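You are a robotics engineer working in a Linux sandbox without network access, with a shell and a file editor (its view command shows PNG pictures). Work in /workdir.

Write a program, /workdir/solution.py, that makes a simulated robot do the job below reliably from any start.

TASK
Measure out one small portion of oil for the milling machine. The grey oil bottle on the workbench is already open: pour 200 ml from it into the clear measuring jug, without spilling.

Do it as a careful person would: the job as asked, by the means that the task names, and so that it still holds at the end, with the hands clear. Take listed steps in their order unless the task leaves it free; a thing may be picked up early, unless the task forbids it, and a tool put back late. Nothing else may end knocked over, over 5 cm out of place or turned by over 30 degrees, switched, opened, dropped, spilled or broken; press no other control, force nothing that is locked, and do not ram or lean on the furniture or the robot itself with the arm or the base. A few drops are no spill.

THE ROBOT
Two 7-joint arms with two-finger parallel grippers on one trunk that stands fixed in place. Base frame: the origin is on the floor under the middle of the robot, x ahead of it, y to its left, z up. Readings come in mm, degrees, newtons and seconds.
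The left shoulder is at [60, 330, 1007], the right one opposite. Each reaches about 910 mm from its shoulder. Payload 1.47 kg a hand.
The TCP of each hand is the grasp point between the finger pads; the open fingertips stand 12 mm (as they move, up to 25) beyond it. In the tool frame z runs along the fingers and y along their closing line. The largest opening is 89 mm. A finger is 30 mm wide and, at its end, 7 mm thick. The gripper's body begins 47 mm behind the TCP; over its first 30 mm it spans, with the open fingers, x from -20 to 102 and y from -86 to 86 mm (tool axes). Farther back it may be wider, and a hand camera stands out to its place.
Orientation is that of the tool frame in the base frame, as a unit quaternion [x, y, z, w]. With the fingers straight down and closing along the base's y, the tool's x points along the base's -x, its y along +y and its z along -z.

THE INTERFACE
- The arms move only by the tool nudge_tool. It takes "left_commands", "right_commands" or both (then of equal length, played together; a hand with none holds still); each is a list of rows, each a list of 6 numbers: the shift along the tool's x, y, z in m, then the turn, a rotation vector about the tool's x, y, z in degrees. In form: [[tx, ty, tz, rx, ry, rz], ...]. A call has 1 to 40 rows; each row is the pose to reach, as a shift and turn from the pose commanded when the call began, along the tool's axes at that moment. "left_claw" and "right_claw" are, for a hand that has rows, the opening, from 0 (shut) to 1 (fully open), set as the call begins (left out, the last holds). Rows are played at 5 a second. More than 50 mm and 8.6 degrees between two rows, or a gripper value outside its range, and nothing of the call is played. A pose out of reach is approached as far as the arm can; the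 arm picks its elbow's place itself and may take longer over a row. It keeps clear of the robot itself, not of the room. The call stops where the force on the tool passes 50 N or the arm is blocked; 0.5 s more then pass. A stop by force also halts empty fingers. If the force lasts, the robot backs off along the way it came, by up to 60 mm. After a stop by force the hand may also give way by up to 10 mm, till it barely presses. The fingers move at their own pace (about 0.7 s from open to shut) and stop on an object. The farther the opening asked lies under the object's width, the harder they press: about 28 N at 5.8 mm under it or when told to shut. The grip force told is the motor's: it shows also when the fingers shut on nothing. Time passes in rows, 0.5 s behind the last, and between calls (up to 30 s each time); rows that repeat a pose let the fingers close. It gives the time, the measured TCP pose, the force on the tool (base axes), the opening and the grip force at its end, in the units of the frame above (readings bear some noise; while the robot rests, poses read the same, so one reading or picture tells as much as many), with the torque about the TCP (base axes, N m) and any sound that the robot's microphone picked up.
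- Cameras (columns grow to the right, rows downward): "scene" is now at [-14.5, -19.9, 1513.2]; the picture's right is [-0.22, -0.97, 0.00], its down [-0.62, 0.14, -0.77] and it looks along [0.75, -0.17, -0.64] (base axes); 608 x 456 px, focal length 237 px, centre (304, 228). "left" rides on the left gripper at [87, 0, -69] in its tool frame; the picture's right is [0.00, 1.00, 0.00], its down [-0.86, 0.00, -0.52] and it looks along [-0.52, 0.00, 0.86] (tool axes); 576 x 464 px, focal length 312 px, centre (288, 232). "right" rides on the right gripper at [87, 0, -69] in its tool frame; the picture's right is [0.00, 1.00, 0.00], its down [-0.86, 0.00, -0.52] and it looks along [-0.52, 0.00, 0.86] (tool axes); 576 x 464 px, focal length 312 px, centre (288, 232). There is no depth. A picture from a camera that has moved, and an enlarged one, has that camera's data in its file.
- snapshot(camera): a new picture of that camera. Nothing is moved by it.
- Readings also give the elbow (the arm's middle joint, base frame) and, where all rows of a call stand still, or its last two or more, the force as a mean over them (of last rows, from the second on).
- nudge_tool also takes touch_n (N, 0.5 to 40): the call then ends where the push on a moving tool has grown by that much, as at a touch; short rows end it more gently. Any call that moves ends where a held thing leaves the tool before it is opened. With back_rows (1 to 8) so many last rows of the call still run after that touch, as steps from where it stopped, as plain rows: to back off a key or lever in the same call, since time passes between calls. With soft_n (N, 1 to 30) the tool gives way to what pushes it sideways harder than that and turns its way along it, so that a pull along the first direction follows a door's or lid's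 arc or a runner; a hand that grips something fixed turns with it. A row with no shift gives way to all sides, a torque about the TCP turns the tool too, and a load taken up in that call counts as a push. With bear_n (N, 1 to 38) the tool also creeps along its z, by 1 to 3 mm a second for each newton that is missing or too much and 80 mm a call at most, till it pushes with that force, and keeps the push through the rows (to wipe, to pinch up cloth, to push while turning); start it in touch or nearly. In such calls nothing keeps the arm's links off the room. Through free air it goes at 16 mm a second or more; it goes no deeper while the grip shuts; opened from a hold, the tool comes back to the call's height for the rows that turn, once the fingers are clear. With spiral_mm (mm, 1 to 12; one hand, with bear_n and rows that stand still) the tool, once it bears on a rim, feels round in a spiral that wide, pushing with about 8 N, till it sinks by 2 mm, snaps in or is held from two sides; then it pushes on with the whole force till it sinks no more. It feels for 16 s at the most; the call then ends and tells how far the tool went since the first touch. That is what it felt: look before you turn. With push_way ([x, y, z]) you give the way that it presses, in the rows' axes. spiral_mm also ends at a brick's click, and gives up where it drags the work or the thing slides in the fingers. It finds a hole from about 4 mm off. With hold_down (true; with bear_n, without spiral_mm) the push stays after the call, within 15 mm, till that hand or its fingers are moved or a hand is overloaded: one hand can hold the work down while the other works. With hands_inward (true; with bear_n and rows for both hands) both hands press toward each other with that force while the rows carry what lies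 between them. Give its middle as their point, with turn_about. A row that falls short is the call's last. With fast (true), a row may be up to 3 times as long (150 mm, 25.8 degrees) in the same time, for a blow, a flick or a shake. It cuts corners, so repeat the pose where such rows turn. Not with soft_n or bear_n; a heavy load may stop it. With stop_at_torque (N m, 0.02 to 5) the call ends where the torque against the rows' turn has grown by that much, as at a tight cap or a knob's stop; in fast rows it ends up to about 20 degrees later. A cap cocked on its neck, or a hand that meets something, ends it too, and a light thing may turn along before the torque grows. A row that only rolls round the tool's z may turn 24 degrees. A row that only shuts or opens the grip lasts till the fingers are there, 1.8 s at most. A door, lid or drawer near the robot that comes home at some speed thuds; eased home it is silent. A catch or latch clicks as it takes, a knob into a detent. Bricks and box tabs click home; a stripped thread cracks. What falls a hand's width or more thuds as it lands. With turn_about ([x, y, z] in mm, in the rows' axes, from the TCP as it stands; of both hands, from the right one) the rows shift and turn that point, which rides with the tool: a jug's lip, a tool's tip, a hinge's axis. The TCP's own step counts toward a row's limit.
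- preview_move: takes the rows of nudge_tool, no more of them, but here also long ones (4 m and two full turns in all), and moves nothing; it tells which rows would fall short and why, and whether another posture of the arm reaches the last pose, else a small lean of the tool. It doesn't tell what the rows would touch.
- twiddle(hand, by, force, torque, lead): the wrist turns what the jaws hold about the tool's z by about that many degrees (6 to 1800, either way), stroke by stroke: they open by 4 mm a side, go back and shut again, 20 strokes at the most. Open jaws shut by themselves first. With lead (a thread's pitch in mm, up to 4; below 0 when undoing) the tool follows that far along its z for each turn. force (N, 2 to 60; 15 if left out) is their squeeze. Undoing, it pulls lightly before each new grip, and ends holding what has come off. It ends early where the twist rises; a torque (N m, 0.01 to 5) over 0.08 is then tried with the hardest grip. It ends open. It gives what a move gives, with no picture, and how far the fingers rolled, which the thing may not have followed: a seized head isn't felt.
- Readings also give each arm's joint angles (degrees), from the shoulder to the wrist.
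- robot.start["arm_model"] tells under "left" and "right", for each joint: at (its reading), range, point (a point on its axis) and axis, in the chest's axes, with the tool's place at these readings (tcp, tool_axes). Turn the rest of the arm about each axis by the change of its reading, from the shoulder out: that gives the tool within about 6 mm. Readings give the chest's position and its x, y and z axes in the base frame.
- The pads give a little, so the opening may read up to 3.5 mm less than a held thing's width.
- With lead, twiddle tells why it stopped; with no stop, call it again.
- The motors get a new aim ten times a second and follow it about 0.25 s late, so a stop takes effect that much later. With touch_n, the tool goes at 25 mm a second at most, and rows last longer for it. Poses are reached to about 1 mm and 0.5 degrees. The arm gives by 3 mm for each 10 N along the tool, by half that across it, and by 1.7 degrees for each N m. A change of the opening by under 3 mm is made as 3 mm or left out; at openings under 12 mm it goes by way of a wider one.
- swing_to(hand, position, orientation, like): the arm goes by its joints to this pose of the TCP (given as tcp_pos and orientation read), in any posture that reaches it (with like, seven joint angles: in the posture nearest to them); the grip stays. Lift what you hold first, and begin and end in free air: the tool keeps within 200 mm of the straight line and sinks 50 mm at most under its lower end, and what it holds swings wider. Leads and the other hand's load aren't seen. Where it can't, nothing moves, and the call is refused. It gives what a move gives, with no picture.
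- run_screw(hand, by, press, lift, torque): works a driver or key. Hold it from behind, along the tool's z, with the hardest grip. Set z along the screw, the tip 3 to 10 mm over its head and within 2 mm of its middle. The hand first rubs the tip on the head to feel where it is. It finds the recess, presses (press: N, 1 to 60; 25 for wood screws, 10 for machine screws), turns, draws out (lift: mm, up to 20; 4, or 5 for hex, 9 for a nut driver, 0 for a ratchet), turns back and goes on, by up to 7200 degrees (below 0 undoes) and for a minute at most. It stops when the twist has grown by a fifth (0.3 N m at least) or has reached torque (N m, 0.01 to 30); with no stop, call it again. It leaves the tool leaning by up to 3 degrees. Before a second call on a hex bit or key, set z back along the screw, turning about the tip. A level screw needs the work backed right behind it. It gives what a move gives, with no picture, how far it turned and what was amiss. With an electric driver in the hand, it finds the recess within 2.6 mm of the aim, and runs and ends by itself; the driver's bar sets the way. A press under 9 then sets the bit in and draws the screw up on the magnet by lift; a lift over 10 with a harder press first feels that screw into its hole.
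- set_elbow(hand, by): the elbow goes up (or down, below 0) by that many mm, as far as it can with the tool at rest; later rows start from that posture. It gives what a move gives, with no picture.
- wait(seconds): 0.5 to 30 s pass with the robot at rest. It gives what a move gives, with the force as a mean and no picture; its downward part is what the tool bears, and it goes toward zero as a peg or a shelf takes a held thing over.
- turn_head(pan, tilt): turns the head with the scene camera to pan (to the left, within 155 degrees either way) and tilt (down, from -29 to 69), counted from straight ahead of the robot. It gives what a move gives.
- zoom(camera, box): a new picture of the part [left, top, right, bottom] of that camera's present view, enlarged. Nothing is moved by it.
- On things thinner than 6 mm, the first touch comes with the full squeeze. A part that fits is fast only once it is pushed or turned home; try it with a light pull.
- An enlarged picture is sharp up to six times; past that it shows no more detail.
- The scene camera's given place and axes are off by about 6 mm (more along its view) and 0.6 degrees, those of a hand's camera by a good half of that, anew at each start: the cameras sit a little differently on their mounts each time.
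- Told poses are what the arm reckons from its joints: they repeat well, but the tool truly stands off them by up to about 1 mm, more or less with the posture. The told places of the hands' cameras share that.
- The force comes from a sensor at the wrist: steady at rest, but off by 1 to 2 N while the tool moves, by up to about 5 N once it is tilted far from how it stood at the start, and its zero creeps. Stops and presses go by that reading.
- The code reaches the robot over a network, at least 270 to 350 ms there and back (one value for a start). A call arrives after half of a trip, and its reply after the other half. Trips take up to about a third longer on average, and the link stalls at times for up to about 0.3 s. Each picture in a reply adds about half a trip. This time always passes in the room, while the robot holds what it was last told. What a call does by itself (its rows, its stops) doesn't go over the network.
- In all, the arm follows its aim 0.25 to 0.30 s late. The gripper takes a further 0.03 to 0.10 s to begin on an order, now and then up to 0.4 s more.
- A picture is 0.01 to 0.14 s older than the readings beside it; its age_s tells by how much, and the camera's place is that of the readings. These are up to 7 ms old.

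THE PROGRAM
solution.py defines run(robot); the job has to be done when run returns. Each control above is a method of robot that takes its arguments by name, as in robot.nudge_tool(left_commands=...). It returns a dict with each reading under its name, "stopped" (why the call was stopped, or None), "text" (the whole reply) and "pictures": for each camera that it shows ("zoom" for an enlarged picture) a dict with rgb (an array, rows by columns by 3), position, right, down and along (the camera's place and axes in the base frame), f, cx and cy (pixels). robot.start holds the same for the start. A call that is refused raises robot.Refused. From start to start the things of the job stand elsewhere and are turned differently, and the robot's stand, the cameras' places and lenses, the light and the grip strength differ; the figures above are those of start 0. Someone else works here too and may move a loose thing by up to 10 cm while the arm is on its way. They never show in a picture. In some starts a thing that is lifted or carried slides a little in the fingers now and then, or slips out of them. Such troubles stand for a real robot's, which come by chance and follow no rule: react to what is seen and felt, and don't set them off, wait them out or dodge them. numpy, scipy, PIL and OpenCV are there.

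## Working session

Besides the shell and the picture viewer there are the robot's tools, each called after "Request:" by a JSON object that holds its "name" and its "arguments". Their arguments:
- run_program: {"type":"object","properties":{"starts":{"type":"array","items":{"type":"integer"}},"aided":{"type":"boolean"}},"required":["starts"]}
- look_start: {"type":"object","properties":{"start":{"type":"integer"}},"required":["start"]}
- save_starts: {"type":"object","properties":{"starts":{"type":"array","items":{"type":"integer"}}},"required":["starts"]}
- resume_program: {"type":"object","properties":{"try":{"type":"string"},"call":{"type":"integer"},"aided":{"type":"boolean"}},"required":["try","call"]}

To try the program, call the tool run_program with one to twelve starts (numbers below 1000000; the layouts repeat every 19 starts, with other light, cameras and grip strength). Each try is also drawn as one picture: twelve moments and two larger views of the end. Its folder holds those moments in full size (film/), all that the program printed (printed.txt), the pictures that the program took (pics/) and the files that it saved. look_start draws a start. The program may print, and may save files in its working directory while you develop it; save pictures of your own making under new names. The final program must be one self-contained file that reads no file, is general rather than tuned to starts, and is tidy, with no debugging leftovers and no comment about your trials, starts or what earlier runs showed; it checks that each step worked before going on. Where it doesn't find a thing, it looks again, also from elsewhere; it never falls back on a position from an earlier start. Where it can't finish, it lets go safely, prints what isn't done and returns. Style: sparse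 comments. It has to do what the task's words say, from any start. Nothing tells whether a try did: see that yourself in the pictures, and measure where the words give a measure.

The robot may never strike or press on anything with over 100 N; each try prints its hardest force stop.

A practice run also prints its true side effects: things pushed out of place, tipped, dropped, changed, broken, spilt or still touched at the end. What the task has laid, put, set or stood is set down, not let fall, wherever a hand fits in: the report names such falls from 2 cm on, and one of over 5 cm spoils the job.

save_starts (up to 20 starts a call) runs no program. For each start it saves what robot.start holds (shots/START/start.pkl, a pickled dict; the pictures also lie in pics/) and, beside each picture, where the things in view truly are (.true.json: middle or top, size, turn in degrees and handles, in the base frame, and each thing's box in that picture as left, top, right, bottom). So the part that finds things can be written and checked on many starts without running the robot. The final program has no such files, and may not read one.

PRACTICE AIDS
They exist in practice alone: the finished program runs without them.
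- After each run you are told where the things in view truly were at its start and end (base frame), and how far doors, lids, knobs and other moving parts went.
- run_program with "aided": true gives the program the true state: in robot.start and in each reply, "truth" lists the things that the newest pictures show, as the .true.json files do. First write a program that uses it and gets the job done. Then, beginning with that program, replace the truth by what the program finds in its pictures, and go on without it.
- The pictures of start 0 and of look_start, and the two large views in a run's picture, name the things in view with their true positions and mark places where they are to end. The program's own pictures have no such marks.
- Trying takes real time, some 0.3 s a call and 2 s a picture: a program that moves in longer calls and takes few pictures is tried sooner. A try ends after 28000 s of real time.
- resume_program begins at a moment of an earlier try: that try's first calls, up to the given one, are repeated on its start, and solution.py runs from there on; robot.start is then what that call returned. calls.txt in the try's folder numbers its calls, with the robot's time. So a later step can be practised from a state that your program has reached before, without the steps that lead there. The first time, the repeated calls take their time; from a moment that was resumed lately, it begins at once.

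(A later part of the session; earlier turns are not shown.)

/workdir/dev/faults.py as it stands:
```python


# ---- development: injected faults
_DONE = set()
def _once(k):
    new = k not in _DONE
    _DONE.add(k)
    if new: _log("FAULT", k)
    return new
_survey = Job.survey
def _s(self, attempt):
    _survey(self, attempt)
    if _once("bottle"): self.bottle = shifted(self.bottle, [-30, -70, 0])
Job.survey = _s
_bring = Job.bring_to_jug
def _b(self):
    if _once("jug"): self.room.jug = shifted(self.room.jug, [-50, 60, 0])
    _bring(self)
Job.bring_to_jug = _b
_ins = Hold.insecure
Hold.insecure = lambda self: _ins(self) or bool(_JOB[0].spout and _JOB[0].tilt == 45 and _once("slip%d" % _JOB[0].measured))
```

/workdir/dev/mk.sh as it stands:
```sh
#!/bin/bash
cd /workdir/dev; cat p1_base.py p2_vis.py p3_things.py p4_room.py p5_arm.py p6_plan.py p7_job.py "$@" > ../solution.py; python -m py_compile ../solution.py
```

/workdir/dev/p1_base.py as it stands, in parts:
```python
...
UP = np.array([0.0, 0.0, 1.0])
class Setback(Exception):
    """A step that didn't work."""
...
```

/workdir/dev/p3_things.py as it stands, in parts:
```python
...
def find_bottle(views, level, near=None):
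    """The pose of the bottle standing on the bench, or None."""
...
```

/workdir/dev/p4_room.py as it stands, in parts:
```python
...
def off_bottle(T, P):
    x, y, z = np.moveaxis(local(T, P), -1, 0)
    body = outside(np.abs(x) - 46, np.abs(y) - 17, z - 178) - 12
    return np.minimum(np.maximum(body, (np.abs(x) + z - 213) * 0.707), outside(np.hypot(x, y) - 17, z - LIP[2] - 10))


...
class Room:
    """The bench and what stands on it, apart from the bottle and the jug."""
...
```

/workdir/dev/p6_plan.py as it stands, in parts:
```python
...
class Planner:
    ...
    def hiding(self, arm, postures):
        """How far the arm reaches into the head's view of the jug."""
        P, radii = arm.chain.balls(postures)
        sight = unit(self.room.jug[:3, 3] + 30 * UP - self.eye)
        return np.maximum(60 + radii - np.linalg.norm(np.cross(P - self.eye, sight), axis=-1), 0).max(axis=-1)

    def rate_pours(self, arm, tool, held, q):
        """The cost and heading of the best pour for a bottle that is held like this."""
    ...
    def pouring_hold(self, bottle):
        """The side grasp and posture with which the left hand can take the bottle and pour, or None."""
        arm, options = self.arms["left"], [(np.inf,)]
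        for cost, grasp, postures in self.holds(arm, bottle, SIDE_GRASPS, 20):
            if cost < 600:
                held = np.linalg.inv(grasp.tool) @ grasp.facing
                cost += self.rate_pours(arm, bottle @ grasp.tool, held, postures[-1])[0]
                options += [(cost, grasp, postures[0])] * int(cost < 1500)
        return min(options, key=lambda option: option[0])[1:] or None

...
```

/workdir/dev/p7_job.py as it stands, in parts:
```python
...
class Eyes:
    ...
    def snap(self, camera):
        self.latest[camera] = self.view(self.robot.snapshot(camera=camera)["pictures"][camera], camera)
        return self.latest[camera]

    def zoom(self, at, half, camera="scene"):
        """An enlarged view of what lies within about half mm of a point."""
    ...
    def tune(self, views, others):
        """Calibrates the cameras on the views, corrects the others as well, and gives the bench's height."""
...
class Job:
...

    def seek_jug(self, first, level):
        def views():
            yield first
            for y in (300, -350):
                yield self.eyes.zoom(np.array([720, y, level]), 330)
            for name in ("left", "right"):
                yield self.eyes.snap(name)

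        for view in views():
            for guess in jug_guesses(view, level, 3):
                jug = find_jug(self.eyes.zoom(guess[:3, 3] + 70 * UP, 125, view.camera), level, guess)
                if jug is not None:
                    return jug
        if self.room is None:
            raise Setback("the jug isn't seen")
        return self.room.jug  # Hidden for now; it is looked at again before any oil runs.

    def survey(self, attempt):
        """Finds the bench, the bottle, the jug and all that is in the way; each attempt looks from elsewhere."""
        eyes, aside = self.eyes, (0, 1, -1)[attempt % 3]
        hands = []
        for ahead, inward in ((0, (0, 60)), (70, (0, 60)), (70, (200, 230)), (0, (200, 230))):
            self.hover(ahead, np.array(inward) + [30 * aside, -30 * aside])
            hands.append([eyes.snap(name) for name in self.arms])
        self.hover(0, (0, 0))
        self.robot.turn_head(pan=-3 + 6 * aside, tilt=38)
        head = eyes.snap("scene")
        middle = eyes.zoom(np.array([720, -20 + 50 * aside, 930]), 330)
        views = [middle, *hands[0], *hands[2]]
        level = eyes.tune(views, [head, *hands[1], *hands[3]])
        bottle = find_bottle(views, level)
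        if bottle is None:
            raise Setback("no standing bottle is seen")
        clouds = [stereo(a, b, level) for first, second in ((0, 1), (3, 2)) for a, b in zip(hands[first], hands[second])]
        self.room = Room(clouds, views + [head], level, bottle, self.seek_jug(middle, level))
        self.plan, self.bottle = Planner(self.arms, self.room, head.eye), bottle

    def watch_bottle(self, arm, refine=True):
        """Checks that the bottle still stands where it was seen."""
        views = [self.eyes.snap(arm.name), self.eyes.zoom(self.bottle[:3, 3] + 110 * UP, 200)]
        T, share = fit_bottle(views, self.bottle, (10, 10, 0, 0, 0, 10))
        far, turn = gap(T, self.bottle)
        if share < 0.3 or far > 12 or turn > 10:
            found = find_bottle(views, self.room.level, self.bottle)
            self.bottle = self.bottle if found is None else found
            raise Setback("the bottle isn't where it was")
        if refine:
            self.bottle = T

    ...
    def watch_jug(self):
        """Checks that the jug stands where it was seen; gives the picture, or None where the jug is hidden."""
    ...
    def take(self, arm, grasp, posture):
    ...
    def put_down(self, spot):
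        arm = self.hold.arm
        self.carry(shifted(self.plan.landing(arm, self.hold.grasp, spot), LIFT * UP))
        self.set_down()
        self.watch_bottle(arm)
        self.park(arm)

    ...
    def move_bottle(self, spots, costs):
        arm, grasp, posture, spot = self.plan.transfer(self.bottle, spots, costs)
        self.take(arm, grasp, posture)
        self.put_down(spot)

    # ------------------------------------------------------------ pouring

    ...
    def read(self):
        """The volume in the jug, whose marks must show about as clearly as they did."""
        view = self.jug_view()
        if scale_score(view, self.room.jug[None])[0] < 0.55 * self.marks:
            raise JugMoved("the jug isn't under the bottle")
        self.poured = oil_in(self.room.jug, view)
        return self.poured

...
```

```bash
cd /workdir/dev; python - <<'E'
s=open('p6_plan.py').read()
def rep(a,b):
    global s
    assert s.count(a)==1,a
    s=s.replace(a,b)
rep('''                cost += self.rate_pours(arm, bottle @ grasp.tool, held, postures[-1])[0]
''','''                cost += self.rate_pours(arm, bottle @ grasp.tool, held, postures[-1])[0]
                cost += 1.5 * self.hiding(arm, postures[-1])
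''')
open('p6_plan.py','w').write(s)
s=open('p7_job.py').read()
rep('''    def seek_jug(self, first, level):
''','''    def seek_jug(self, first, level, bottle):
''')
rep('''        if self.room is None:
            raise Setback("the jug isn't seen")
        return self.room.jug  # Hidden for now; it is looked at again before any oil runs.
''','''        if self.room and off_bottle(bottle, np.linspace(first.eye, self.room.jug[:3, 3] + 60 * UP, 60)).min() < 50:
            return self.room.jug  # Behind the bottle for now; it is looked at again before any oil runs.
        raise Setback("the jug isn't seen")
''')
rep('''        views = [middle, *hands[0], *hands[2]]
        level = eyes.tune(views, [head, *hands[1], *hands[3]])
        bottle = find_bottle(views, level)
''','''        close = [] if self.bottle is None else [self.bottle_view()]
        views = [middle, *hands[0], *hands[2]]
        level = eyes.tune(views, [head, *hands[1], *hands[3], *close])
        bottle = find_bottle(views + close, level)
''')
rep('''self.seek_jug(middle, level))''','''self.seek_jug(middle, level, bottle))''')
rep('''    def watch_bottle(self, arm, refine=True):
        """Checks that the bottle still stands where it was seen."""
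        views = [self.eyes.snap(arm.name), self.eyes.zoom(self.bottle[:3, 3] + 110 * UP, 200)]
''','''    def bottle_view(self):
        return self.eyes.zoom(self.bottle[:3, 3] + 110 * UP, 200)

    def watch_bottle(self, arm, refine=True):
        """Checks that the bottle still stands where it was seen."""
        views = [self.eyes.snap(arm.name), self.bottle_view()]
''')
rep('''        self.take(arm, grasp, posture)
        self.put_down(spot)
''','''        self.take(arm, grasp, posture)
        self.watch_jug()
        self.put_down(spot)
''')
open('p7_job.py','w').write(s)
E
cd ../runs; cut -c1-150 035_start64/log.txt | awk '/FAULT slip0/{f=1} f' | grep -vE "fit_jug" | head -40
```

```text
FAULT slip0
  #177 nudge_tool left 12 238.6 [572.2 438.6 995.5] [ 80 -40 -90 155   5 -46 -44] F [ 1.8 -0.7 -6.5] M [0.0, 0.46, 0.06] 57.2  
 track 178 [0. 1. 0.] 0.45 [ 598.   438.7 1016. ] ([599.0, 439.0, 1015.0], 0.0, 2)
  #180 nudge_tool left 34 244.7 [570.  438.5 975.9] [ 85 -44 -97 156   1 -51 -46] F [ 1.4 -0.5 -4. ] M [-0.01, 0.36, 0.01] 57.2 stopped in row 20 (lef
   TRUTH way oil bottle ([596.0, 439.0, 995.0], 0.0, 0)
  #181 nudge_tool left 5 246.9 [570.  438.5 975.9] [ 85 -44 -97 156   1 -51 -46] F [ 1.6 -0.3  1.4] M [-0.01, 0.26, 0.02] 88.8  
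  #182 nudge_tool left 4 248.6 [ 463.6  437.6 1003.6] [ 45 -46 -71 176  -4 -44 -43] F [ 1.1 -0.3  1.3] M [0.0, 0.23, 0.06] 88.8  
  #183 nudge_tool left 5 251.2 [ 463.6  437.6 1133.3] [ 15 -53 -30 167   9 -13 -32] F [ 1.5 -0.2  1.3] M [-0.01, 0.23, 0.0] 88.8  
setback the bottle has slipped in the fingers
  #184 swing_to left 0 253.4 [ 480.1  320.1 1249.6] [ 11 -45  -9 135   1  35  -9] F [1.1 0.  1.1] M [0.01, 0.21, -0.04] 88.8  
setback no standing bottle is seen
survey 14.84 880.82 480.0 590.0 [598.3 440.6 880.8 y-1.9 t0.0] [596.6 279.0 885.6 y0.5 t1.7]
pouring_hold True 0.46
  #236 swing_to left 0 310.6 [ 467.7  445.6 1128.9] [ -7 -32 -36 154 -79 -31  45] F [ 1.7 -0.3  1.2] M [0.01, 0.24, 0.02] 88.8  
 fit_bottle 237 [598.3 440.6 880.8 y-1.9 t0.0] -> [594.7 437.9 880.8 y1.6 t0.0] 0.52
  #239 nudge_tool left 4 313.5 [464.5 434.6 998.4] [ -9  -6 -27 172 -37 -62   6] F [ 1.5 -0.5  1.3] M [0.0, 0.24, 0.06] 88.8  
 fit_bottle 240 [594.7 437.9 880.8 y1.6 t0.0] -> [593.2 436.4 880.8 y0.1 t0.0] 0.42
  #242 nudge_tool left 2 315.7 [516.6 436.8 984.5] [ -6   6 -24 162 -33 -66   9] F [ 1.8 -0.3  1.4] M [-0.01, 0.26, 0.03] 88.8  
 fit_bottle 243 [593.2 436.4 880.8 y0.1 t0.0] -> [595.1 437.7 880.8 y-0.0 t0.0] 0.43
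  #245 nudge_tool left 5 318.5 [571.3 437.6 970.9] [ -5  16 -21 152 -28 -65  12] F [ 1.4 -0.3  1.3] M [0.0, 0.23, 0.03] 88.8  
 fit_bottle 246 [595.1 437.7 880.8 y-0.0 t0.0] -> [595.3 436.2 880.8 y1.9 t0.0] 0.18
 fit_bottle 246 [599.1 439.7 880.8 y0.0 t0.0] -> [602.3 442.2 880.8 y0.1 t0.0] 0.19
 fit_bottle 246 [581.1 457.7 880.8 y72.0 t0.0] -> [580.2 459.7 880.8 y74.1 t0.0] 0.12
 fit_bottle 246 [599.1 439.7 880.8 y12.0 t0.0] -> [601.6 437.1 880.8 y7.2 t0.0] 0.24
setback the bottle isn't where it was
  #248 nudge_tool left 5 321.4 [570.9 437.7 970.8] [ -5  16 -21 152 -28 -65  12] F [ 1.4 -0.2  1.4] M [-0.01, 0.25, 0.02] 88.8  
  #249 nudge_tool left 4 323.0 [468.2 444.9 999.2] [-13  -2 -29 167 -48 -64  10] F [ 1.6 -0.4  1.1] M [0.03, 0.23, 0.04] 88.8  
  #250 nudge_tool left 5 325.6 [ 468.7  444.3 1129. ] [-12 -30 -31 154 -79 -34  47] F [2.2 0.1 1.4] M [0.0, 0.26, -0.02] 88.8  
  #251 swing_to left 0 328.2 [ 480.1  318.5 1250.4] [ 12 -45  -9 134   0  36  -8] F [ 1.3 -0.6  1.3] M [0.06, 0.24, 0.0] 88.8  
setback no standing bottle is seen
setback no standing bottle is seen
survey 14.5 880.93 450.0 590.0 [424.7 -494.3 880.9 y91.8 t0.0] [596.6 279.0 885.6 y0.5 t1.7]
pouring_hold False 0.1
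transfer right False [585.0 -70.0 880.9 y145.0 t0.0] 0.74
  #319 swing_to right 0 404.2 [ 420.6 -363.9 1129.4] [ 32  -9   1 124 -62 111 124] F [-0.5 -0.4 -0.3] M [-0.05, 0.0, 0.02] 88.8  
 fit_bottle 320 [424.7 -494.3 880.9 y91.8 t0.0] -> [426.0 -492.5 880.9 y91.8 t0.0] 0.09
 fit_bottle 320 [410.7 -508.3 880.9 y84.0 t0.0] -> [411.6 -506.0 880.9 y84.9 t0.0] 0.15
 fit_bottle 320 [414.7 -594.3 880.9 y96.0 t0.0] -> [413.3 -584.0 880.9 y88.3 t0.0] 0.19
 fit_bottle 320 [402.7 -630.3 880.9 y72.0 t0.0] -> [405.9 -631.7 880.9 y75.1 t0.0] 0.18
setback the bottle isn't where it was
```

```bash
cd /workdir/dev; python - <<'E'
s=open('p7_job.py').read()
def rep(a,b):
    global s
    assert s.count(a)==1,a
    s=s.replace(a,b)
rep('''        self.room = Room(clouds, views + [head], level, bottle, self.seek_jug(middle, level, bottle))
        self.plan, self.bottle = Planner(self.arms, self.room, head.eye), bottle
''','''        room = Room(clouds, views + [head], level, bottle, self.seek_jug(middle, level, bottle))
        if bottle[0, 3] < room.front - 10:
            raise Setback("no bottle is seen on the bench")
        self.room, self.plan, self.bottle = room, Planner(self.arms, room, head.eye), bottle
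''')
open('p7_job.py','w').write(s)
E
./mk.sh hooks.py faults.py
```

```text
(no output)
```

Request:
{"name": "run_program", "arguments": {"starts": [64,49,56,62,57,48], "aided": true}}

```text
start 64: the program ran to its end; ended at 302 s after 231 calls; force stops 0; side effects: none; picture: runs/036_start64/film.png
truly, at the start (base frame, mm): way oil bottle middle [613.0, -6.0, 991.0], turned -4.0 degrees; measuring jug middle [648.0, 204.0, 954.0], turned -91.0 degrees
truly, at the end (base frame, mm): way oil bottle middle [612.0, -9.0, 991.0], turned -4.0 degrees; measuring jug middle [648.0, 205.0, 953.0], turned -90.0 degrees; deburring stone middle [560.0, -390.0, 892.0], turned 0.0 degrees; microfibre cloth middle [650.0, 419.0, 883.0], its own corners [[486.0, 588.0, 884.0], [484.0, 265.0, 883.0], [804.0, 255.0, 883.0], [809.0, 579.0, 883.0]], 100% lying open; job card middle [550.0, -200.0, 881.0], turned -90.0 degrees; parts scale middle [620.0, -600.0, 889.0], turned -90.0 degrees
truly, parts that move: spray button slides from 0 (shut) to 4 (open) mm: -0 at the start, -0 to -0 on the way, -0 at the end; parts scale tare button slides from 0 (shut) to 2 (open) mm: -0 at the start, -0 to -0 on the way, -0 at the end; left workbench drawer slides from 0 (shut) to 465 (open) mm: 0 at the start, 0 to 0 on the way, 0 at the end; spray bottle trigger turns from 0 (shut) to 20 (open) degrees: -0 at the start, -0 to -0 on the way, -0 at the end
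Setback: the bottle isn't where it was.
Setback: the bottle has slipped in the fingers.
Setback: the bottle has slipped in the fingers.
Done: about 199 ml of oil are in the jug.

start 49: the program ran to its end; ended at 329 s after 251 calls; force stops 0; side effects: none; picture: runs/036_start49/film.png
truly, at the start (base frame, mm): way oil bottle middle [591.0, -120.0, 991.0], turned 99.0 degrees; measuring jug middle [748.0, 154.0, 954.0], turned -91.0 degrees
truly, at the end (base frame, mm): way oil bottle middle [594.0, -121.0, 991.0], turned 102.0 degrees; measuring jug middle [748.0, 155.0, 953.0], turned -90.0 degrees; deburring stone middle [660.0, -440.0, 892.0], turned 0.0 degrees; job card middle [650.0, -250.0, 881.0], turned -90.0 degrees
truly, parts that move: spray button slides from 0 (shut) to 4 (open) mm: -0 at the start, -0 to -0 on the way, -0 at the end; left workbench drawer slides from 0 (shut) to 465 (open) mm: 0 at the start, 0 to 0 on the way, 0 at the end
Setback: the bottle isn't where it was.
Setback: the bottle has slipped in the fingers.
Setback: the bottle has slipped in the fingers.
Done: about 198 ml of oil are in the jug.

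start 56: the program ran to its end; ended at 286 s after 224 calls; force stops 0; side effects: none; picture: runs/036_start56/film.png
truly, at the start (base frame, mm): way oil bottle middle [641.0, 25.0, 991.0], turned -82.0 degrees; measuring jug middle [798.0, 104.0, 954.0], turned -91.0 degrees
truly, at the end (base frame, mm): way oil bottle middle [641.0, 24.0, 991.0], turned -85.0 degrees; measuring jug middle [798.0, 105.0, 953.0], turned -90.0 degrees; deburring stone middle [710.0, -490.0, 892.0], turned 0.0 degrees; job card middle [700.0, -300.0, 881.0], turned -90.0 degrees
truly, parts that move: spray button slides from 0 (shut) to 4 (open) mm: -0 at the start, -0 to -0 on the way, -0 at the end; left workbench drawer slides from 0 (shut) to 465 (open) mm: 0 at the start, 0 to 0 on the way, 0 at the end
Setback: it found no way there; nothing moved.
Setback: the bottle has slipped in the fingers.
Setback: the bottle has slipped in the fingers.
Done: about 199 ml of oil are in the jug.

start 62: the program ran to its end; ended at 492 s after 359 calls; force stops 0; side effects: none; picture: runs/036_start62/film.png
truly, at the start (base frame, mm): way oil bottle middle [654.0, 63.0, 991.0], turned -107.0 degrees; measuring jug middle [748.0, 254.0, 954.0], turned -91.0 degrees
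truly, at the end (base frame, mm): way oil bottle middle [655.0, 61.0, 991.0], turned -108.0 degrees; measuring jug middle [748.0, 255.0, 953.0], turned -90.0 degrees; deburring stone middle [660.0, -340.0, 892.0], turned 0.0 degrees; parts scale tare button middle [634.0, -605.0, 899.0], slid to -0.0 (shut 0.0, open 2.0)
truly, parts that move: parts scale tare button slides from 0 (shut) to 2 (open) mm: -0 at the start, -0 to -0 on the way, -0 at the end; spray button slides from 0 (shut) to 4 (open) mm: -0 at the start, -0 to -0 on the way, -0 at the end; left workbench drawer slides from 0 (shut) to 465 (open) mm: 0 at the start, 0 to 0 on the way, 0 at the end
Setback: the bottle isn't where it was.
Setback: the bottle didn't come up.
Setback: the bottle has slipped in the fingers.
Setback: the bottle has slipped in the fingers.
Setback: the left arm was held up (stopped in row 7 (left hand): the held thing left the tool; the commanded pose is now the measured one).
Done: about 199 ml of oil are in the jug.

start 57: the program ran to its end; ended at 308 s after 236 calls; force stops 0; side effects: none; picture: runs/036_start57/film.png
truly, at the start (base frame, mm): way oil bottle middle [645.0, -163.0, 991.0], turned -64.0 degrees; measuring jug middle [798.0, 54.0, 954.0], turned -91.0 degrees
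truly, at the end (base frame, mm): way oil bottle middle [645.0, -164.0, 991.0], turned -63.0 degrees; measuring jug middle [798.0, 55.0, 953.0], turned -90.0 degrees; job card middle [700.0, -350.0, 881.0], turned -90.0 degrees; deburring stone middle [710.0, -540.0, 892.0], turned 0.0 degrees
truly, parts that move: spray button slides from 0 (shut) to 4 (open) mm: -0 at the start, -0 to -0 on the way, -0 at the end; left workbench drawer slides from 0 (shut) to 465 (open) mm: 0 at the start, 0 to 0 on the way, 0 at the end
Setback: the bottle isn't where it was.
Setback: the bottle has slipped in the fingers.
Setback: the bottle has slipped in the fingers.
Done: about 196 ml of oil are in the jug.

start 48: the program ran to its end; ended at 316 s after 240 calls; force stops 0; side effects: none; picture: runs/036_start48/film.png
truly, at the start (base frame, mm): way oil bottle middle [559.0, 133.0, 991.0], turned 117.0 degrees; measuring jug middle [698.0, 204.0, 954.0], turned -91.0 degrees
truly, at the end (base frame, mm): way oil bottle middle [560.0, 135.0, 991.0], turned 118.0 degrees; measuring jug middle [698.0, 205.0, 953.0], turned -90.0 degrees; deburring stone middle [610.0, -390.0, 892.0], turned 0.0 degrees; job card middle [600.0, -200.0, 881.0], turned -90.0 degrees; microfibre cloth middle [700.0, 419.0, 883.0], its own corners [[536.0, 588.0, 884.0], [534.0, 265.0, 883.0], [854.0, 255.0, 883.0], [859.0, 579.0, 883.0]], 100% lying open; parts scale tare button middle [584.0, -655.0, 899.0], slid to -0.0 (shut 0.0, open 2.0)
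truly, parts that move: parts scale tare button slides from 0 (shut) to 2 (open) mm: -0 at the start, -0 to -0 on the way, -0 at the end; spray button slides from 0 (shut) to 4 (open) mm: -0 at the start, -0 to -0 on the way, -0 at the end; left workbench drawer slides from 0 (shut) to 465 (open) mm: 0 at the start, 0 to 0 on the way, 0 at the end
Setback: the bottle isn't where it was.
Setback: the bottle has slipped in the fingers.
Setback: the bottle has slipped in the fingers.
Done: about 194 ml of oil are in the jug.
```

```bash
cd /workdir; ls; ls dev; cat dev/mk.sh; wc -l dev/p*.py; ls runs | tail -20
```

```text
__pycache__
dev
pics
runs
shots
solution.py
start0
tools_list.py
b1.py
base.py
c1.py
cal.pkl
data.py
dry.py
exp1.py
exp10.py
exp11.py
exp12.py
exp13.py
exp2.py
exp20.py
exp21.py
exp22.py
exp3.py
exp4.py
exp5.py
exp6.py
exp7.py
exp8.py
exp9.py
faults.py
fitb.py
fl1.py
fl2.py
hooks.py
j1.py
j2.py
j3.py
k2.py
kin0.py
lib.py
m1.py
m2.py
m3.py
m4.py
m5.py
mk.sh
old
p1_base.py
p2_vis.py
p3_things.py
p4_room.py
p5_arm.py
p6_plan.py
p7_job.py
res.py
rooms.pkl
rooms2.pkl
rv.py
st1.py
t1.py
t10.py
t11.py
t12.py
t2.py
t3.py
t4.py
t5.py
t6.py
t7.py
t8.py
t9.py
trk.py
u.py
vis.py
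x1.py
x2.py
x3.py
x4.py
x5.py
xh.py
y1.py
y2.py
y3.py
y4.py
y5.py
y6.py
z1.py
z10.py
z11.py
z12.py
z13.py
z14.py
z2.py
z3.py
z4.py
z5.py
z6.py
z7.py
z8.py
z9.py
#!/bin/bash
cd /workdir/dev; cat p1_base.py p2_vis.py p3_things.py p4_room.py p5_arm.py p6_plan.py p7_job.py "$@" > ../solution.py; python -m py_compile ../solution.py
   94 dev/p1_base.py
  159 dev/p2_vis.py
  207 dev/p3_things.py
   92 dev/p4_room.py
  157 dev/p5_arm.py
  209 dev/p6_plan.py
  481 dev/p7_job.py
 1399 total
034_start36
034_start37
034_start38
034_start40
034_start42
034_start43
034_start44
034_start45
035_start46
035_start47
035_start53
035_start55
035_start60
035_start64
036_start48
036_start49
036_start56
036_start57
036_start62
036_start64
```

```bash
cd /workdir/dev; cat p1_base.py p2_vis.py
```

```text
"""Pours 200 ml of oil from the grey bottle into the measuring jug."""
import time
from functools import cached_property

import cv2
import numpy as np
from scipy import ndimage
from scipy.optimize import least_squares
from scipy.spatial.transform import Rotation as Rot

TARGET_ML = 200.0
UP = np.array([0.0, 0.0, 1.0])


class Setback(Exception):
    """A step that didn't work."""


# ---------------------------------------------------------------- geometry (mm and degrees)

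def unit(v):
    return np.asarray(v, float) / np.linalg.norm(v, axis=-1, keepdims=True)


def rot(axis, deg):
    return Rot.from_rotvec(np.multiply.outer(np.radians(deg), axis)).as_matrix()


def flat(deg):
    a = np.radians(deg)
    return np.stack([np.cos(a), np.sin(a), 0 * a], axis=-1)


def wrap(deg, period=360):
    return (deg + period / 2) % period - period / 2


def pose(R, p):
    p = np.asarray(p, float)
    T = np.zeros(np.broadcast_shapes(R.shape[:-2], p.shape[:-1]) + (4, 4))
    T[..., :3, :3], T[..., :3, 3], T[..., 3, 3] = R, p, 1
    return T


def twist(six):
    return pose(Rot.from_rotvec(np.radians(six[3:])).as_matrix(), six[:3])


def shifted(T, by):
    return pose(T[..., :3, :3], T[..., :3, 3] + by)


def placed(T, points):
    return points @ np.swapaxes(T[..., :3, :3], -1, -2) + T[..., None, :3, 3]


def standing(p, yaw):
    return pose(rot(UP, yaw), p)


def yaw_of(T):
    return np.degrees(np.arctan2(T[..., 1, 0], T[..., 0, 0]))


def aim(heading, pitch):
    """Tool axes with the fingers along the heading, pitched down, and the camera on top."""
    z = flat(heading) * np.cos(np.radians(pitch)) - UP * np.sin(np.radians(pitch))
    y = flat(heading - 90)
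    return np.c_[np.cross(y, z), y, z]


def gap(A, B):
    turn = Rot.from_matrix(A[:3, :3].T @ B[:3, :3]).magnitude()
    return np.linalg.norm(A[:3, 3] - B[:3, 3]), np.degrees(turn)


def grid(xs, ys, z):
    gx, gy = np.meshgrid(xs, ys, indexing="ij")
    return np.dstack([gx, gy, np.full(gx.shape, z)]).astype(float)


def lattice(*axes):
    return np.stack(np.meshgrid(*axes), axis=-1).reshape(-1, len(axes))


def peak(three):
    a, b, c = three
    return float(np.clip(0.5 * (a - c) / min(a - 2 * b + c, -1e-9), -1, 1))


def summits(score, count, apart):
    """Indices of the highest local maxima."""
    at = np.argwhere(score == ndimage.maximum_filter(score, 2 * apart + 1))
    return [tuple(i) for i in at[np.argsort(-score[tuple(at.T)])[:count]]]


# ---------------------------------------------------------------- pictures

FINGER_OUTLINE = np.array([[.37, .15], [.52, .15], [.72, .48], [.95, .66], [.95, .8], [0, .8], [0, .65],
                           [.48, .65], [.31, .36]])
GREY_AGAINST_WOOD = np.array([-0.35, -0.10])


def blur(image, sigma):
    return cv2.GaussianBlur(image, (0, 0), sigma)


def pick(image, uv):
    """Image values at the pixels uv, of any shape."""
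    spots = np.clip(uv.reshape(-1, 2), -9, 9999).astype(np.float32)
    table = np.pad(spots, ((0, -len(spots) % 1024), (0, 0))).reshape(-1, 1024, 2)
    values = cv2.remap(image, table, None, cv2.INTER_LINEAR)
    return values.reshape((-1,) + image.shape[2:])[:len(spots)].reshape(uv.shape[:-1] + image.shape[2:])


class View:
    """A picture with its camera, corrected for how the camera sits on its mount."""

    def __init__(self, pic, camera, mount=(0,) * 6, wood=None):
        self.rgb, self.camera, self.wood = np.asarray(pic["rgb"]), camera, wood
        self.f, self.centre = pic["f"], np.array([pic["cx"], pic["cy"]], float)
        axes = Rot.from_matrix(np.c_[pic["right"], pic["down"], pic["along"]]).as_matrix()
        self.told = pose(axes, pic["position"])
        self.seat(mount)
        self.free = np.full(self.rgb.shape[:2], 255, np.uint8)
        self.free[[0, 1, -2, -1]] = self.free[:, [0, 1, -2, -1]] = 0
        if camera != "scene":
            for side in (-1, 1):
                cv2.fillPoly(self.free, [(FINGER_OUTLINE * [side, 1] * self.f + self.centre).astype(np.int32)], 0)

    def seat(self, mount):
        T = self.told @ twist(mount)
        self.axes, self.eye = T[:3, :3], T[:3, 3]

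    def pixel(self, P):
        d = (P - self.eye) @ self.axes
        return self.centre - 0.5 + self.f * d[..., :2] / np.maximum(d[..., 2:], 1e-3)

    def on_plane(self, uv, z):
        d = np.c_[(uv + 0.5 - self.centre) / self.f, np.ones(len(uv))] @ self.axes.T
        return self.eye + d * ((z - self.eye[2]) / d[:, 2:])

    def scale(self, P):
        """Pixels to the mm at P."""
        return self.f / max((P - self.eye) @ self.axes[:, 2], 30)

    def sample(self, image, P):
        return pick(image, self.pixel(P))

    def sees(self, P):
        return self.sample(self.free, P) > 250

    def hide(self, centres, radii):
        for c, r in zip(centres, radii):
            if (c - self.eye) @ self.axes[:, 2] > 1.5 * r:
                u, v = self.pixel(c)
                cv2.circle(self.free, (int(u), int(v)), int(1.2 * r * self.scale(c)), 0, -1)

    @cached_property
    def log(self):
        return np.log(blur(self.rgb.astype(np.float32), 0.6) + 8)

    @cached_property
    def tint(self):
        r, g, b = np.moveaxis(blur(self.log, 0.5), 2, 0)
        return np.dstack([r - b, 2 * g - r - b])

    @cached_property
    def greyness(self):
        off, light = self.tint - self.wood, self.log.mean(axis=2)
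        grey = 1.1 - np.linalg.norm(off - GREY_AGAINST_WOOD, axis=2) / 0.33
        wooden = np.linalg.norm(off, axis=2) < 0.06
        if self.camera != "scene" and wooden.any():
            # Seen at a slant, the bottle's walls are dark and mirror the wood.
            dark = (np.percentile(light[wooden], 60) - 0.2 - light) / 0.3
            sheen = 3 - np.linalg.norm((off + [0.17, 0.05]) / [0.09, 0.06], axis=2)
            grey = np.maximum(grey, np.minimum(dark, sheen))
        return np.clip(grey, 0, 1).astype(np.float32)

    @cached_property
    def ink(self):
        """Thin red marks."""
        red = np.clip(128 + 150 * (self.log[..., 0] - self.log[..., 1]), 0, 255)
        return (red - cv2.medianBlur(red.astype(np.uint8), 21 if self.f > 1000 else 11)) / 150


def calibrate(views, level):
    """Bench height and camera mounts, from the bench's grain as seen in all the views."""
    step, half, reach = 1.5, 16, 22
    plane = grid(np.arange(350, 1150, step), np.arange(-750, 750, step), level)
    tops = [v.sample(v.log.mean(axis=2), plane) for v in views]
    tops = [np.clip(blur(top, 0.9) - blur(top, 5), -0.12, 0.12) for top in tops]
    seen = [ndimage.minimum_filter(v.sees(plane), 2 * half + 1) for v in views]
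    matches, m = [], half + reach
    for i, j in zip(*np.triu_indices(len(views), 1)):
        found = []
        for r in range(m, plane.shape[0] - m, 30):
            for c in range(m, plane.shape[1] - m, 30):
                if not (seen[i][r, c] and seen[j][r, c]):
                    continue
                fit = cv2.matchTemplate(tops[j][r - m:r + m + 1, c - m:c + m + 1],
                                        tops[i][r - half:r + half + 1, c - half:c + half + 1], cv2.TM_CCOEFF_NORMED)
                _, best, _, (x, y) = cv2.minMaxLoc(fit)
                if best < 0.55 or not (0 < x < 2 * reach and 0 < y < 2 * reach):
                    continue
                off = [y + peak(fit[y - 1:y + 2, x]) - reach, x + peak(fit[y, x - 1:x + 2]) - reach, 0]
                fit[max(y - 3, 0):y + 4, max(x - 3, 0):x + 4] = 0
                if fit.max() < best - 0.1:
                    found.append([plane[r, c], plane[r, c] + step * np.array(off)])
        if len(found) > 5:
            found = np.array(found)
            matches.append((views[i], views[i].pixel(found[:, 0]), views[j], views[j].pixel(found[:, 1])))
    if not matches:
        raise Setback("the bench isn't seen")
    cameras = ("scene", "left", "right")
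    spread = np.array([[5, 5, 8, .5, .5, .5], [2.5] * 3 + [.3] * 3, [2.5] * 3 + [.3] * 3]).ravel()

    def misfit(x, softness):
        for v in views:
            v.seat(x[1:].reshape(3, 6)[cameras.index(v.camera)])
        e = np.concatenate([(a.on_plane(ua, x[0]) - b.on_plane(ub, x[0]))[:, :2] for a, ua, b, ub in matches])
        e = e / np.sqrt(1 + (e ** 2).sum(axis=1, keepdims=True) / softness ** 2)
        off = x[0] - level
        return np.r_[e.ravel() / 6, x[1:] / spread, off / np.sqrt(1 + (off / 8) ** 2)]

    x = np.r_[level, np.zeros(18)]
    for softness in (12, 3):
        x = least_squares(misfit, x, args=(softness,), x_scale=np.r_[3, spread], max_nfev=25).x
    return x[0], dict(zip(cameras, x[1:].reshape(3, 6)))


def wood_tint(view, level):
    plane = grid(np.arange(600, 1000, 10), np.arange(-500, 150, 10), level)
    return np.median(view.sample(view.tint, plane)[view.sees(plane)], axis=0)


def stereo(a, b, level):
    """Points seen from two places a short level step apart."""
    step, base = 1.6, np.linalg.norm(b.eye - a.eye)
    ex = unit(b.eye - a.eye)
    ey = unit(np.cross(-UP, ex))
    gx, gy = np.meshgrid(np.arange(-400, 1100, step), np.arange(-760, 760, step))
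    rays = gx[..., None] * ex + gy[..., None] * ey + (a.eye[2] - level) * np.cross(ex, ey)
    (A, in_a), (B, in_b) = [(v.sample(v.rgb, a.eye + rays), v.sees(a.eye + rays)) for v in (a, b)]
    B = np.clip(B * (A[in_a & in_b].mean() / B[in_a & in_b].mean()), 0, 255).astype(np.uint8)
    matcher = cv2.StereoSGBM_create(-24, 112, 5, P1=400, P2=3200, disp12MaxDiff=1, preFilterCap=31,
                                    uniquenessRatio=8, speckleWindowSize=150, speckleRange=1,
                                    mode=cv2.STEREO_SGBM_MODE_SGBM_3WAY)
    shift = matcher.compute(A, B) / 16.0
    rows, cols = np.indices(shift.shape)
    ok = (shift > -23) & in_a & in_b[rows, np.clip(np.round(cols - shift).astype(int), 0, shift.shape[1] - 1)]
    shift = shift[ok] - np.median(shift[ok & (np.abs(shift) < 3)])
    return a.eye + rays[ok] * (base / (base + shift * step))[:, None]
```

```bash
cd /workdir/dev; cat p3_things.py p4_room.py
```

```text
# ---------------------------------------------------------------- the bottle: x along its width, z up from its foot

def loft(rings):
    t = np.linspace(0, 2 * np.pi, 48, endpoint=False)
    c, s = np.cos(t), np.sin(t)
    return np.concatenate([np.c_[a * np.sign(c) * np.abs(c) ** (2 / e), b * np.sign(s) * np.abs(s) ** (2 / e), z + 0 * t]
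                           for z, a, b, e in rings])


# Height, half width, half thickness and squareness.
BOTTLE_RINGS = np.array([[0, 54, 25, 4.3], [6, 57.5, 27.5, 4.3], [148, 58, 28, 4.3], [160, 52, 26, 3.5],
                         [170, 41, 24.5, 2.6], [180, 31, 22.5, 2.5], [190, 18.5, 19, 2], [195, 16.5, 16.5, 2],
                         [210, 16, 16, 2]])
BOTTLE_PARTS = loft(BOTTLE_RINGS[:7]), loft(BOTTLE_RINGS[6:])
BOTTLE_CORE = np.array([[x, 0, z] for x in (-38, 0, 38) for z in range(20, 150, 25)] + [[0, 0, 165], [0, 0, 185]], float)
LIP = np.array([0.0, -16, 210])


def outline(view, T, step):
    """Points of the bottle on its silhouette, and the outward normals in the picture."""
    hulls, points, normals = [], [], []
    for part in BOTTLE_PARTS:
        uv = view.pixel(placed(T, part))
        i = cv2.convexHull(uv.astype(np.float32), returnPoints=False)[:, 0]
        side = np.roll(uv[i], -1, axis=0) - uv[i]
        hulls.append((part[i], uv[i], unit(np.c_[side[:, 1], -side[:, 0]] + 1e-9)))
    for (X, _, normal), (_, corners, outward) in zip(hulls, hulls[::-1]):
        X = np.r_[X, X[:1]]
        along = np.r_[0, np.cumsum(np.linalg.norm(np.diff(X, axis=0), axis=1))]
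        s = np.arange(0, along[-1], step)
        P = np.stack([np.interp(s, along, X[:, k]) for k in range(3)], axis=1)
        open_air = ((view.pixel(placed(T, P))[:, None] - corners) * outward).sum(axis=2).max(axis=1) > 0.5
        points.append(P[open_air])
        normals.append(normal[np.searchsorted(along, s, "right") - 1][open_air])
    return np.concatenate(points), np.concatenate(normals)


def fit_bottle(views, T, spread, reaches=(9, 5, 3)):
    """Moves the bottle's pose onto its edges; gives it with the share of the outline that was found."""
    x, free = np.zeros(6), np.flatnonzero(spread)
    for reach in reaches:
        found, looked = [], 0
        for v in views:
            now = T @ twist(x)
            X, n = outline(v, now, 5)
            scale = v.scale(now[:3, 3] + 110 * now[:3, 2])
            t = np.arange(-reach * scale - 3.5, reach * scale + 3.6, 0.25)
            line = v.pixel(placed(now, X))[:, None] + t[:, None] * n[:, None]
            total = np.cumsum(pick(v.greyness, line), axis=1)
            drop = (2 * total[:, 14:-14] - total[:, :-28] - total[:, 28:]) / 14
            seen = pick(v.free, line).min(axis=1) > 250
            ok = seen & (drop.max(axis=1) > 0.3)
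            found.append((v, X[ok], n[ok], line[np.arange(len(X)), drop.argmax(axis=1) + 14][ok], scale))
            looked += seen.sum()

        def misses(y):
            x[free] = y
            return np.concatenate([((edge - v.pixel(placed(T @ twist(x), X))) * n).sum(axis=1) / scale
                                   for v, X, n, edge, scale in found])

        def misfit(y):
            e = misses(y)
            return np.r_[e / np.sqrt(1 + (3 * e / reach) ** 2) / 3, y / np.array(spread)[free]]

        hits = np.abs(misses(least_squares(misfit, x[free], max_nfev=12).x)) < 2.5
    return T @ twist(x), hits.sum() / max(looked, 60)


def bottle_score(views, T, shifts, band):
    """How well the outline parts grey from not grey, for each shift of the pose."""
    total, count = 0, 0
    for v in views:
        X, n = outline(v, T, 12)
        uv = v.pixel(placed(T, X) + shifts[:, None])
        across = band * v.scale(T[:3, 3] + 110 * T[:3, 2]) * n
        seen = (pick(v.free, uv - across) > 250) & (pick(v.free, uv + across) > 250)
        total = total + ((pick(v.greyness, uv - across) - pick(v.greyness, uv + across)) * seen).sum(axis=1)
        count = count + seen.sum(axis=1)
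    return total / (count + 20)


def find_bottle(views, level, near=None):
    """The pose of the bottle standing on the bench, or None."""
    if near is None:
        feet = grid(np.arange(400, 1050, 8), np.arange(-650, 650, 8), level)
    else:
        feet = grid(np.arange(-140, 141, 8), np.arange(-140, 141, 8), 0) + [near[0, 3], near[1, 3], level]
    probes = [(s, z, 0.6, 1) for s in (-18, 18) for z in range(15, 170, 30)] + [(0, 185, 0.6, 1), (0, 203, 0.6, 1)]
    probes += [(s, z, 0.4, -0.6) for s in (-75, 75) for z in range(15, 220, 40)]
    score = 0
    for v in views:
        side = unit(np.cross(feet - v.eye, UP))
        for s, z, middle, weight in probes:
            P = feet + s * side + z * UP
            score = score + weight * (v.sample(v.greyness, P) - middle) * v.sees(P)
    shifts = grid(np.arange(-36, 37, 6), np.arange(-36, 37, 6), 0).reshape(-1, 3)
    guesses = []
    for i in summits(score, 3, 5):
        for yaw in range(0, 180, 12):
            scores = bottle_score(views, standing(feet[i], yaw), shifts, 5)
            guesses.append((scores.max(), standing(feet[i] + shifts[scores.argmax()], yaw)))
    guesses.sort(key=lambda g: -g[0])
    T, share = max((fit_bottle(views, T, (30, 30, 0, 0, 0, 30)) for _, T in guesses[:3]), key=lambda f: f[1])
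    return T if share > 0.4 and filled_with_grey(views, T) else None


def filled_with_grey(views, T):
    core = placed(T, BOTTLE_CORE)
    values = np.concatenate([v.sample(v.greyness, core)[v.sees(core)] for v in views])
    return len(values) > 5 and values.mean() > 0.55


def edge_strength(view, bottles, band):
    """How much of the outline and the mouth's rim lies on edges in the picture, for each of some similar poses."""
    T = bottles[len(bottles) // 2]
    X, n = outline(view, T, 5)
    rim = 15.5 * flat(np.arange(0, 360, 10)) + LIP[2] * UP
    around = view.pixel(placed(T, np.roll(rim, 1, axis=0))) - view.pixel(placed(T, np.roll(rim, -1, axis=0)))
    X, n = np.r_[X[X[:, 2] < 208], rim], np.r_[n[X[:, 2] < 208], unit(around[:, ::-1] * [1, -1])]
    uv, across = view.pixel(placed(bottles, X)), band * view.scale(T[:3, 3] + 160 * T[:3, 2]) * n
    step = np.abs(pick(view.log, uv + across) - pick(view.log, uv - across)).max(axis=2)
    seen = pick(view.free, uv) > 250
    return (np.minimum(step / 0.2, 1) * seen).sum(axis=1) / (seen.sum(axis=1) + 15)


# ---------------------------------------------------------------- the jug: its scale faces -x, its spout +y

JUG_HEIGHT = 143.0
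MARK_HEIGHTS = np.array([3.3, 19.6, 35.3, 50.5, 65.2, 79.4, 93.1, 106.3, 119.1])
MARK_ML = 125.0 * np.arange(9)


def jug_wall(angle, z, inset=0.0):
    angle, z = np.broadcast_arrays(angle, z)
    return (51 + 0.056 * z - inset)[..., None] * flat(angle) + z[..., None] * UP


def printed_scale(step):
    """Points on the jug's wall around its scale, and how much ink each has."""
    angle, z = np.meshgrid(np.arange(150, 208, step), np.arange(10, 130, step))
    ink = np.zeros(z.shape, np.float32)

    def stroke(first, last, height, thick):
        return (np.clip((np.minimum(angle - first, last - angle)) / step + 0.5, 0, 1)
                * np.clip((thick / 2 - np.abs(z - height)) / step + 0.5, 0, 1))

    for k, height in enumerate(MARK_HEIGHTS[1:]):
        ink += stroke(157.6, 175.4 if k % 2 else 167.7, height, 1.1)
        if k % 2:
            ink += 0.55 * (stroke(177.8, 201, height, 4.8) if k == 7 else stroke(177.8, 191, height, 6))
    return jug_wall(angle, z), ink


def scale_score(view, jugs):
    """How much redder the marks are than the wall between them, for many poses of the jug."""
    heights = MARK_HEIGHTS[1:]
    angle = np.r_[[163] * 8, [171] * 4, [181] * 4, [188] * 4]
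    z = np.r_[heights, np.tile(heights[1::2], 3)]
    ink = np.clip(blur(view.ink, 1.0 * view.scale(jugs[len(jugs) // 2, :3, 3])), 0, 0.08)
    on, below, above = [view.sample(ink, placed(jugs, jug_wall(angle, z + dz))) for dz in (0, -7, 7)]
    return (on - np.maximum(below, above)).mean(axis=1)


def jugs_around(spots, yaw):
    """Poses of jugs whose numbers stand over these spots."""
    return standing(spots.reshape(-1, 3) + 54 * flat(yaw), yaw)


def jug_guesses(view, level, count):
    spots = grid(np.arange(400, 1000, 3), np.arange(-600, 600, 4), level + 3)
    score = np.max([scale_score(view, jugs_around(spots, yaw)) for yaw in (-30, 0, 30)], axis=0)
    return [standing(spots[i] + [54, 0, 0], 0) for i in summits(score.reshape(spots.shape[:2]), count, 25)]


def fit_jug(view, T, level):
    """Moves the jug's pose onto its printed scale; gives it with how well they agree."""
    def lean(x):
        return shifted(T @ twist(np.r_[0, 0, 0, x[3:]]), x[:3])

    def agreement(x, sigma):
        seen = view.sample(view.ink, placed(lean(x), wall))
        seen = blur(np.clip(seen, -0.1, 0.5).astype(np.float32), sigma)
        drawn = blur(ink, np.hypot(sigma, 1))
        return [unit((a - blur(a, 8)).ravel() + 1e-9) for a in (seen, drawn)]

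    def misfit(x, sigma):
        seen, drawn = agreement(x, sigma)
        J = lean(x)
        return np.r_[40 * (seen - drawn), (J[2, 3] - level - 3) / 1.5, J[:2, 2] / 0.03]

    wall, ink = printed_scale(0.7)
    x = np.zeros(6)
    for sigma in (3, 1):
        x = least_squares(misfit, x, args=(sigma,), max_nfev=10,
                          jac=lambda x, s: np.transpose([(misfit(x + e, s) - misfit(x - e, s)) / 0.4
                                                         for e in 0.2 * np.eye(6)])).x
    return lean(x), float(np.dot(*agreement(x, 1)))


def find_jug(view, level, near):
    """The pose of the jug from an enlarged picture, or None."""
    spots = grid(np.arange(-150, 151, 2.5), np.arange(-150, 151, 3), 0) + [near[0, 3] - 54, near[1, 3], level + 3]
    jugs = np.concatenate([jugs_around(spots, yaw) for yaw in range(-60, 61, 15)])
    T, match = fit_jug(view, jugs[scale_score(view, jugs).argmax()], level)
    return T if match > 0.5 else None


# ---------------------------------------------------------------- the room

def local(T, P):
    return (P - T[:3, 3]) @ T[:3, :3]


def outside(*excess):
    """Distance from a shape, given how far a point lies beyond it along its axes."""
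    excess = np.array(excess)
    return np.linalg.norm(np.maximum(excess, 0), axis=0) + np.minimum(excess.max(axis=0), 0)


def off_jug(T, P):
    x, y, z = np.moveaxis(local(T, P), -1, 0)
    above = z - JUG_HEIGHT - 2
    return np.min([outside(np.hypot(x, y) - 52 - 0.056 * np.clip(z, 0, JUG_HEIGHT), above),
                   outside(np.hypot(x, y - 50) - 20, above),
                   outside(np.abs(x) - 9, np.abs(y + 78) - 27, z - 135)], axis=0)


def off_bottle(T, P):
    x, y, z = np.moveaxis(local(T, P), -1, 0)
    body = outside(np.abs(x) - 46, np.abs(y) - 17, z - 178) - 12
    return np.minimum(np.maximum(body, (np.abs(x) + z - 213) * 0.707), outside(np.hypot(x, y) - 17, z - LIP[2] - 10))


def patches(mask, least):
    """The mask without its parts of fewer than so many cells."""
    parts = ndimage.label(mask, np.ones((3, 3)))[0]
    return mask & (np.bincount(parts.ravel())[parts] >= least)


def cloth_on(cells, views):
    """The cells under and right beside a large blue patch."""
    votes = sum(v.sees(cells) * np.sign(v.wood[0] - 0.7 - v.sample(v.tint, cells)[..., 0]) for v in views)
    return ndimage.binary_dilation(patches(votes > 0, 400), np.ones((7, 7)))


class Room:
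    """The bench and what stands on it, apart from the bottle and the jug."""
    CELL, CORNER, SHAPE = 10.0, np.array([250.0, -850.0]), (100, 165)

    def __init__(self, clouds, views, level, bottle, jug):
        self.level, self.jug = level, jug
        cells = grid(*[self.CORNER[k] + self.CELL * np.arange(self.SHAPE[k]) for k in (0, 1)], level)
        wooden = np.any([v.sees(cells) & (np.linalg.norm(v.sample(v.tint, cells) - v.wood, axis=2) < 0.12)
                         for v in views], axis=0)
        top = ndimage.binary_opening(self.tally(np.concatenate(clouds))[..., 0] > 10, np.ones((3, 3)))
        if (top & wooden).sum() < 1500:
            raise Setback("too little of the bench is seen")
        self.front = cells[np.argmax(top.sum(axis=1) > 25), 0, 0]
        bench = cells[..., 0] >= self.front
        spread = ndimage.binary_opening(wooden & bench, np.ones((3, 3))).sum(axis=0)
        self.left = cells[0, np.flatnonzero(spread > 8)[-1], 1]
        bench &= cells[..., 1] <= self.left

        heights = []
        for P in clouds:
            count = self.tally(P[(off_bottle(bottle, P) > 28) & (off_jug(jug, P) > 22)])
            heights.append(((count >= 5) * np.arange(count.shape[2])).max(axis=2))
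        seconded = np.sort([ndimage.maximum_filter(h, 3) for h in heights], axis=0)[-2]
        self.height = np.minimum(np.max(heights, axis=0), seconded + 3) * bench
        # A plain cloth lies flat, whatever false depths it gives.
        self.height *= patches((self.height >= np.where(wooden, 4, 2)) & ~cloth_on(cells, views), 4)
        air = (np.arange(50) > self.height[..., None]) | (self.height[..., None] == 0)
        self.field = ndimage.distance_transform_edt(air) * self.CELL - 6
        bare = (wooden | (off_bottle(bottle, cells + 20 * UP) < 20)) & bench & (self.height == 0)
        self.bare = ndimage.distance_transform_edt(bare) * self.CELL - 5

    def tally(self, P):
        i, size = np.round(self.index(P)).astype(int), np.r_[self.SHAPE, 32]
        count = np.zeros(size)
        np.add.at(count, tuple(i[:, np.all((i.T >= 0) & (i.T < size), axis=1)]), 1)
        return count

    def index(self, P):
        return np.moveaxis(P - np.r_[self.CORNER, self.level], -1, 0) / self.CELL

    def off_things(self, P):
        clutter = ndimage.map_coordinates(self.field, self.index(P), order=1, mode="nearest")
        return np.minimum(clutter, off_jug(self.jug, P))

    def off_furniture(self, P):
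        """From the bench, and from a wall that may stand beyond its left end."""
        x, y, z = np.moveaxis(P, -1, 0)
        return np.minimum(outside(self.front - 10 - x, z - self.level), self.left + 85 - y)

    def off_edge(self, P):
        """How far the bare bench reaches around P."""
        return ndimage.map_coordinates(self.bare, self.index(P)[:2], order=1, mode="nearest")
```

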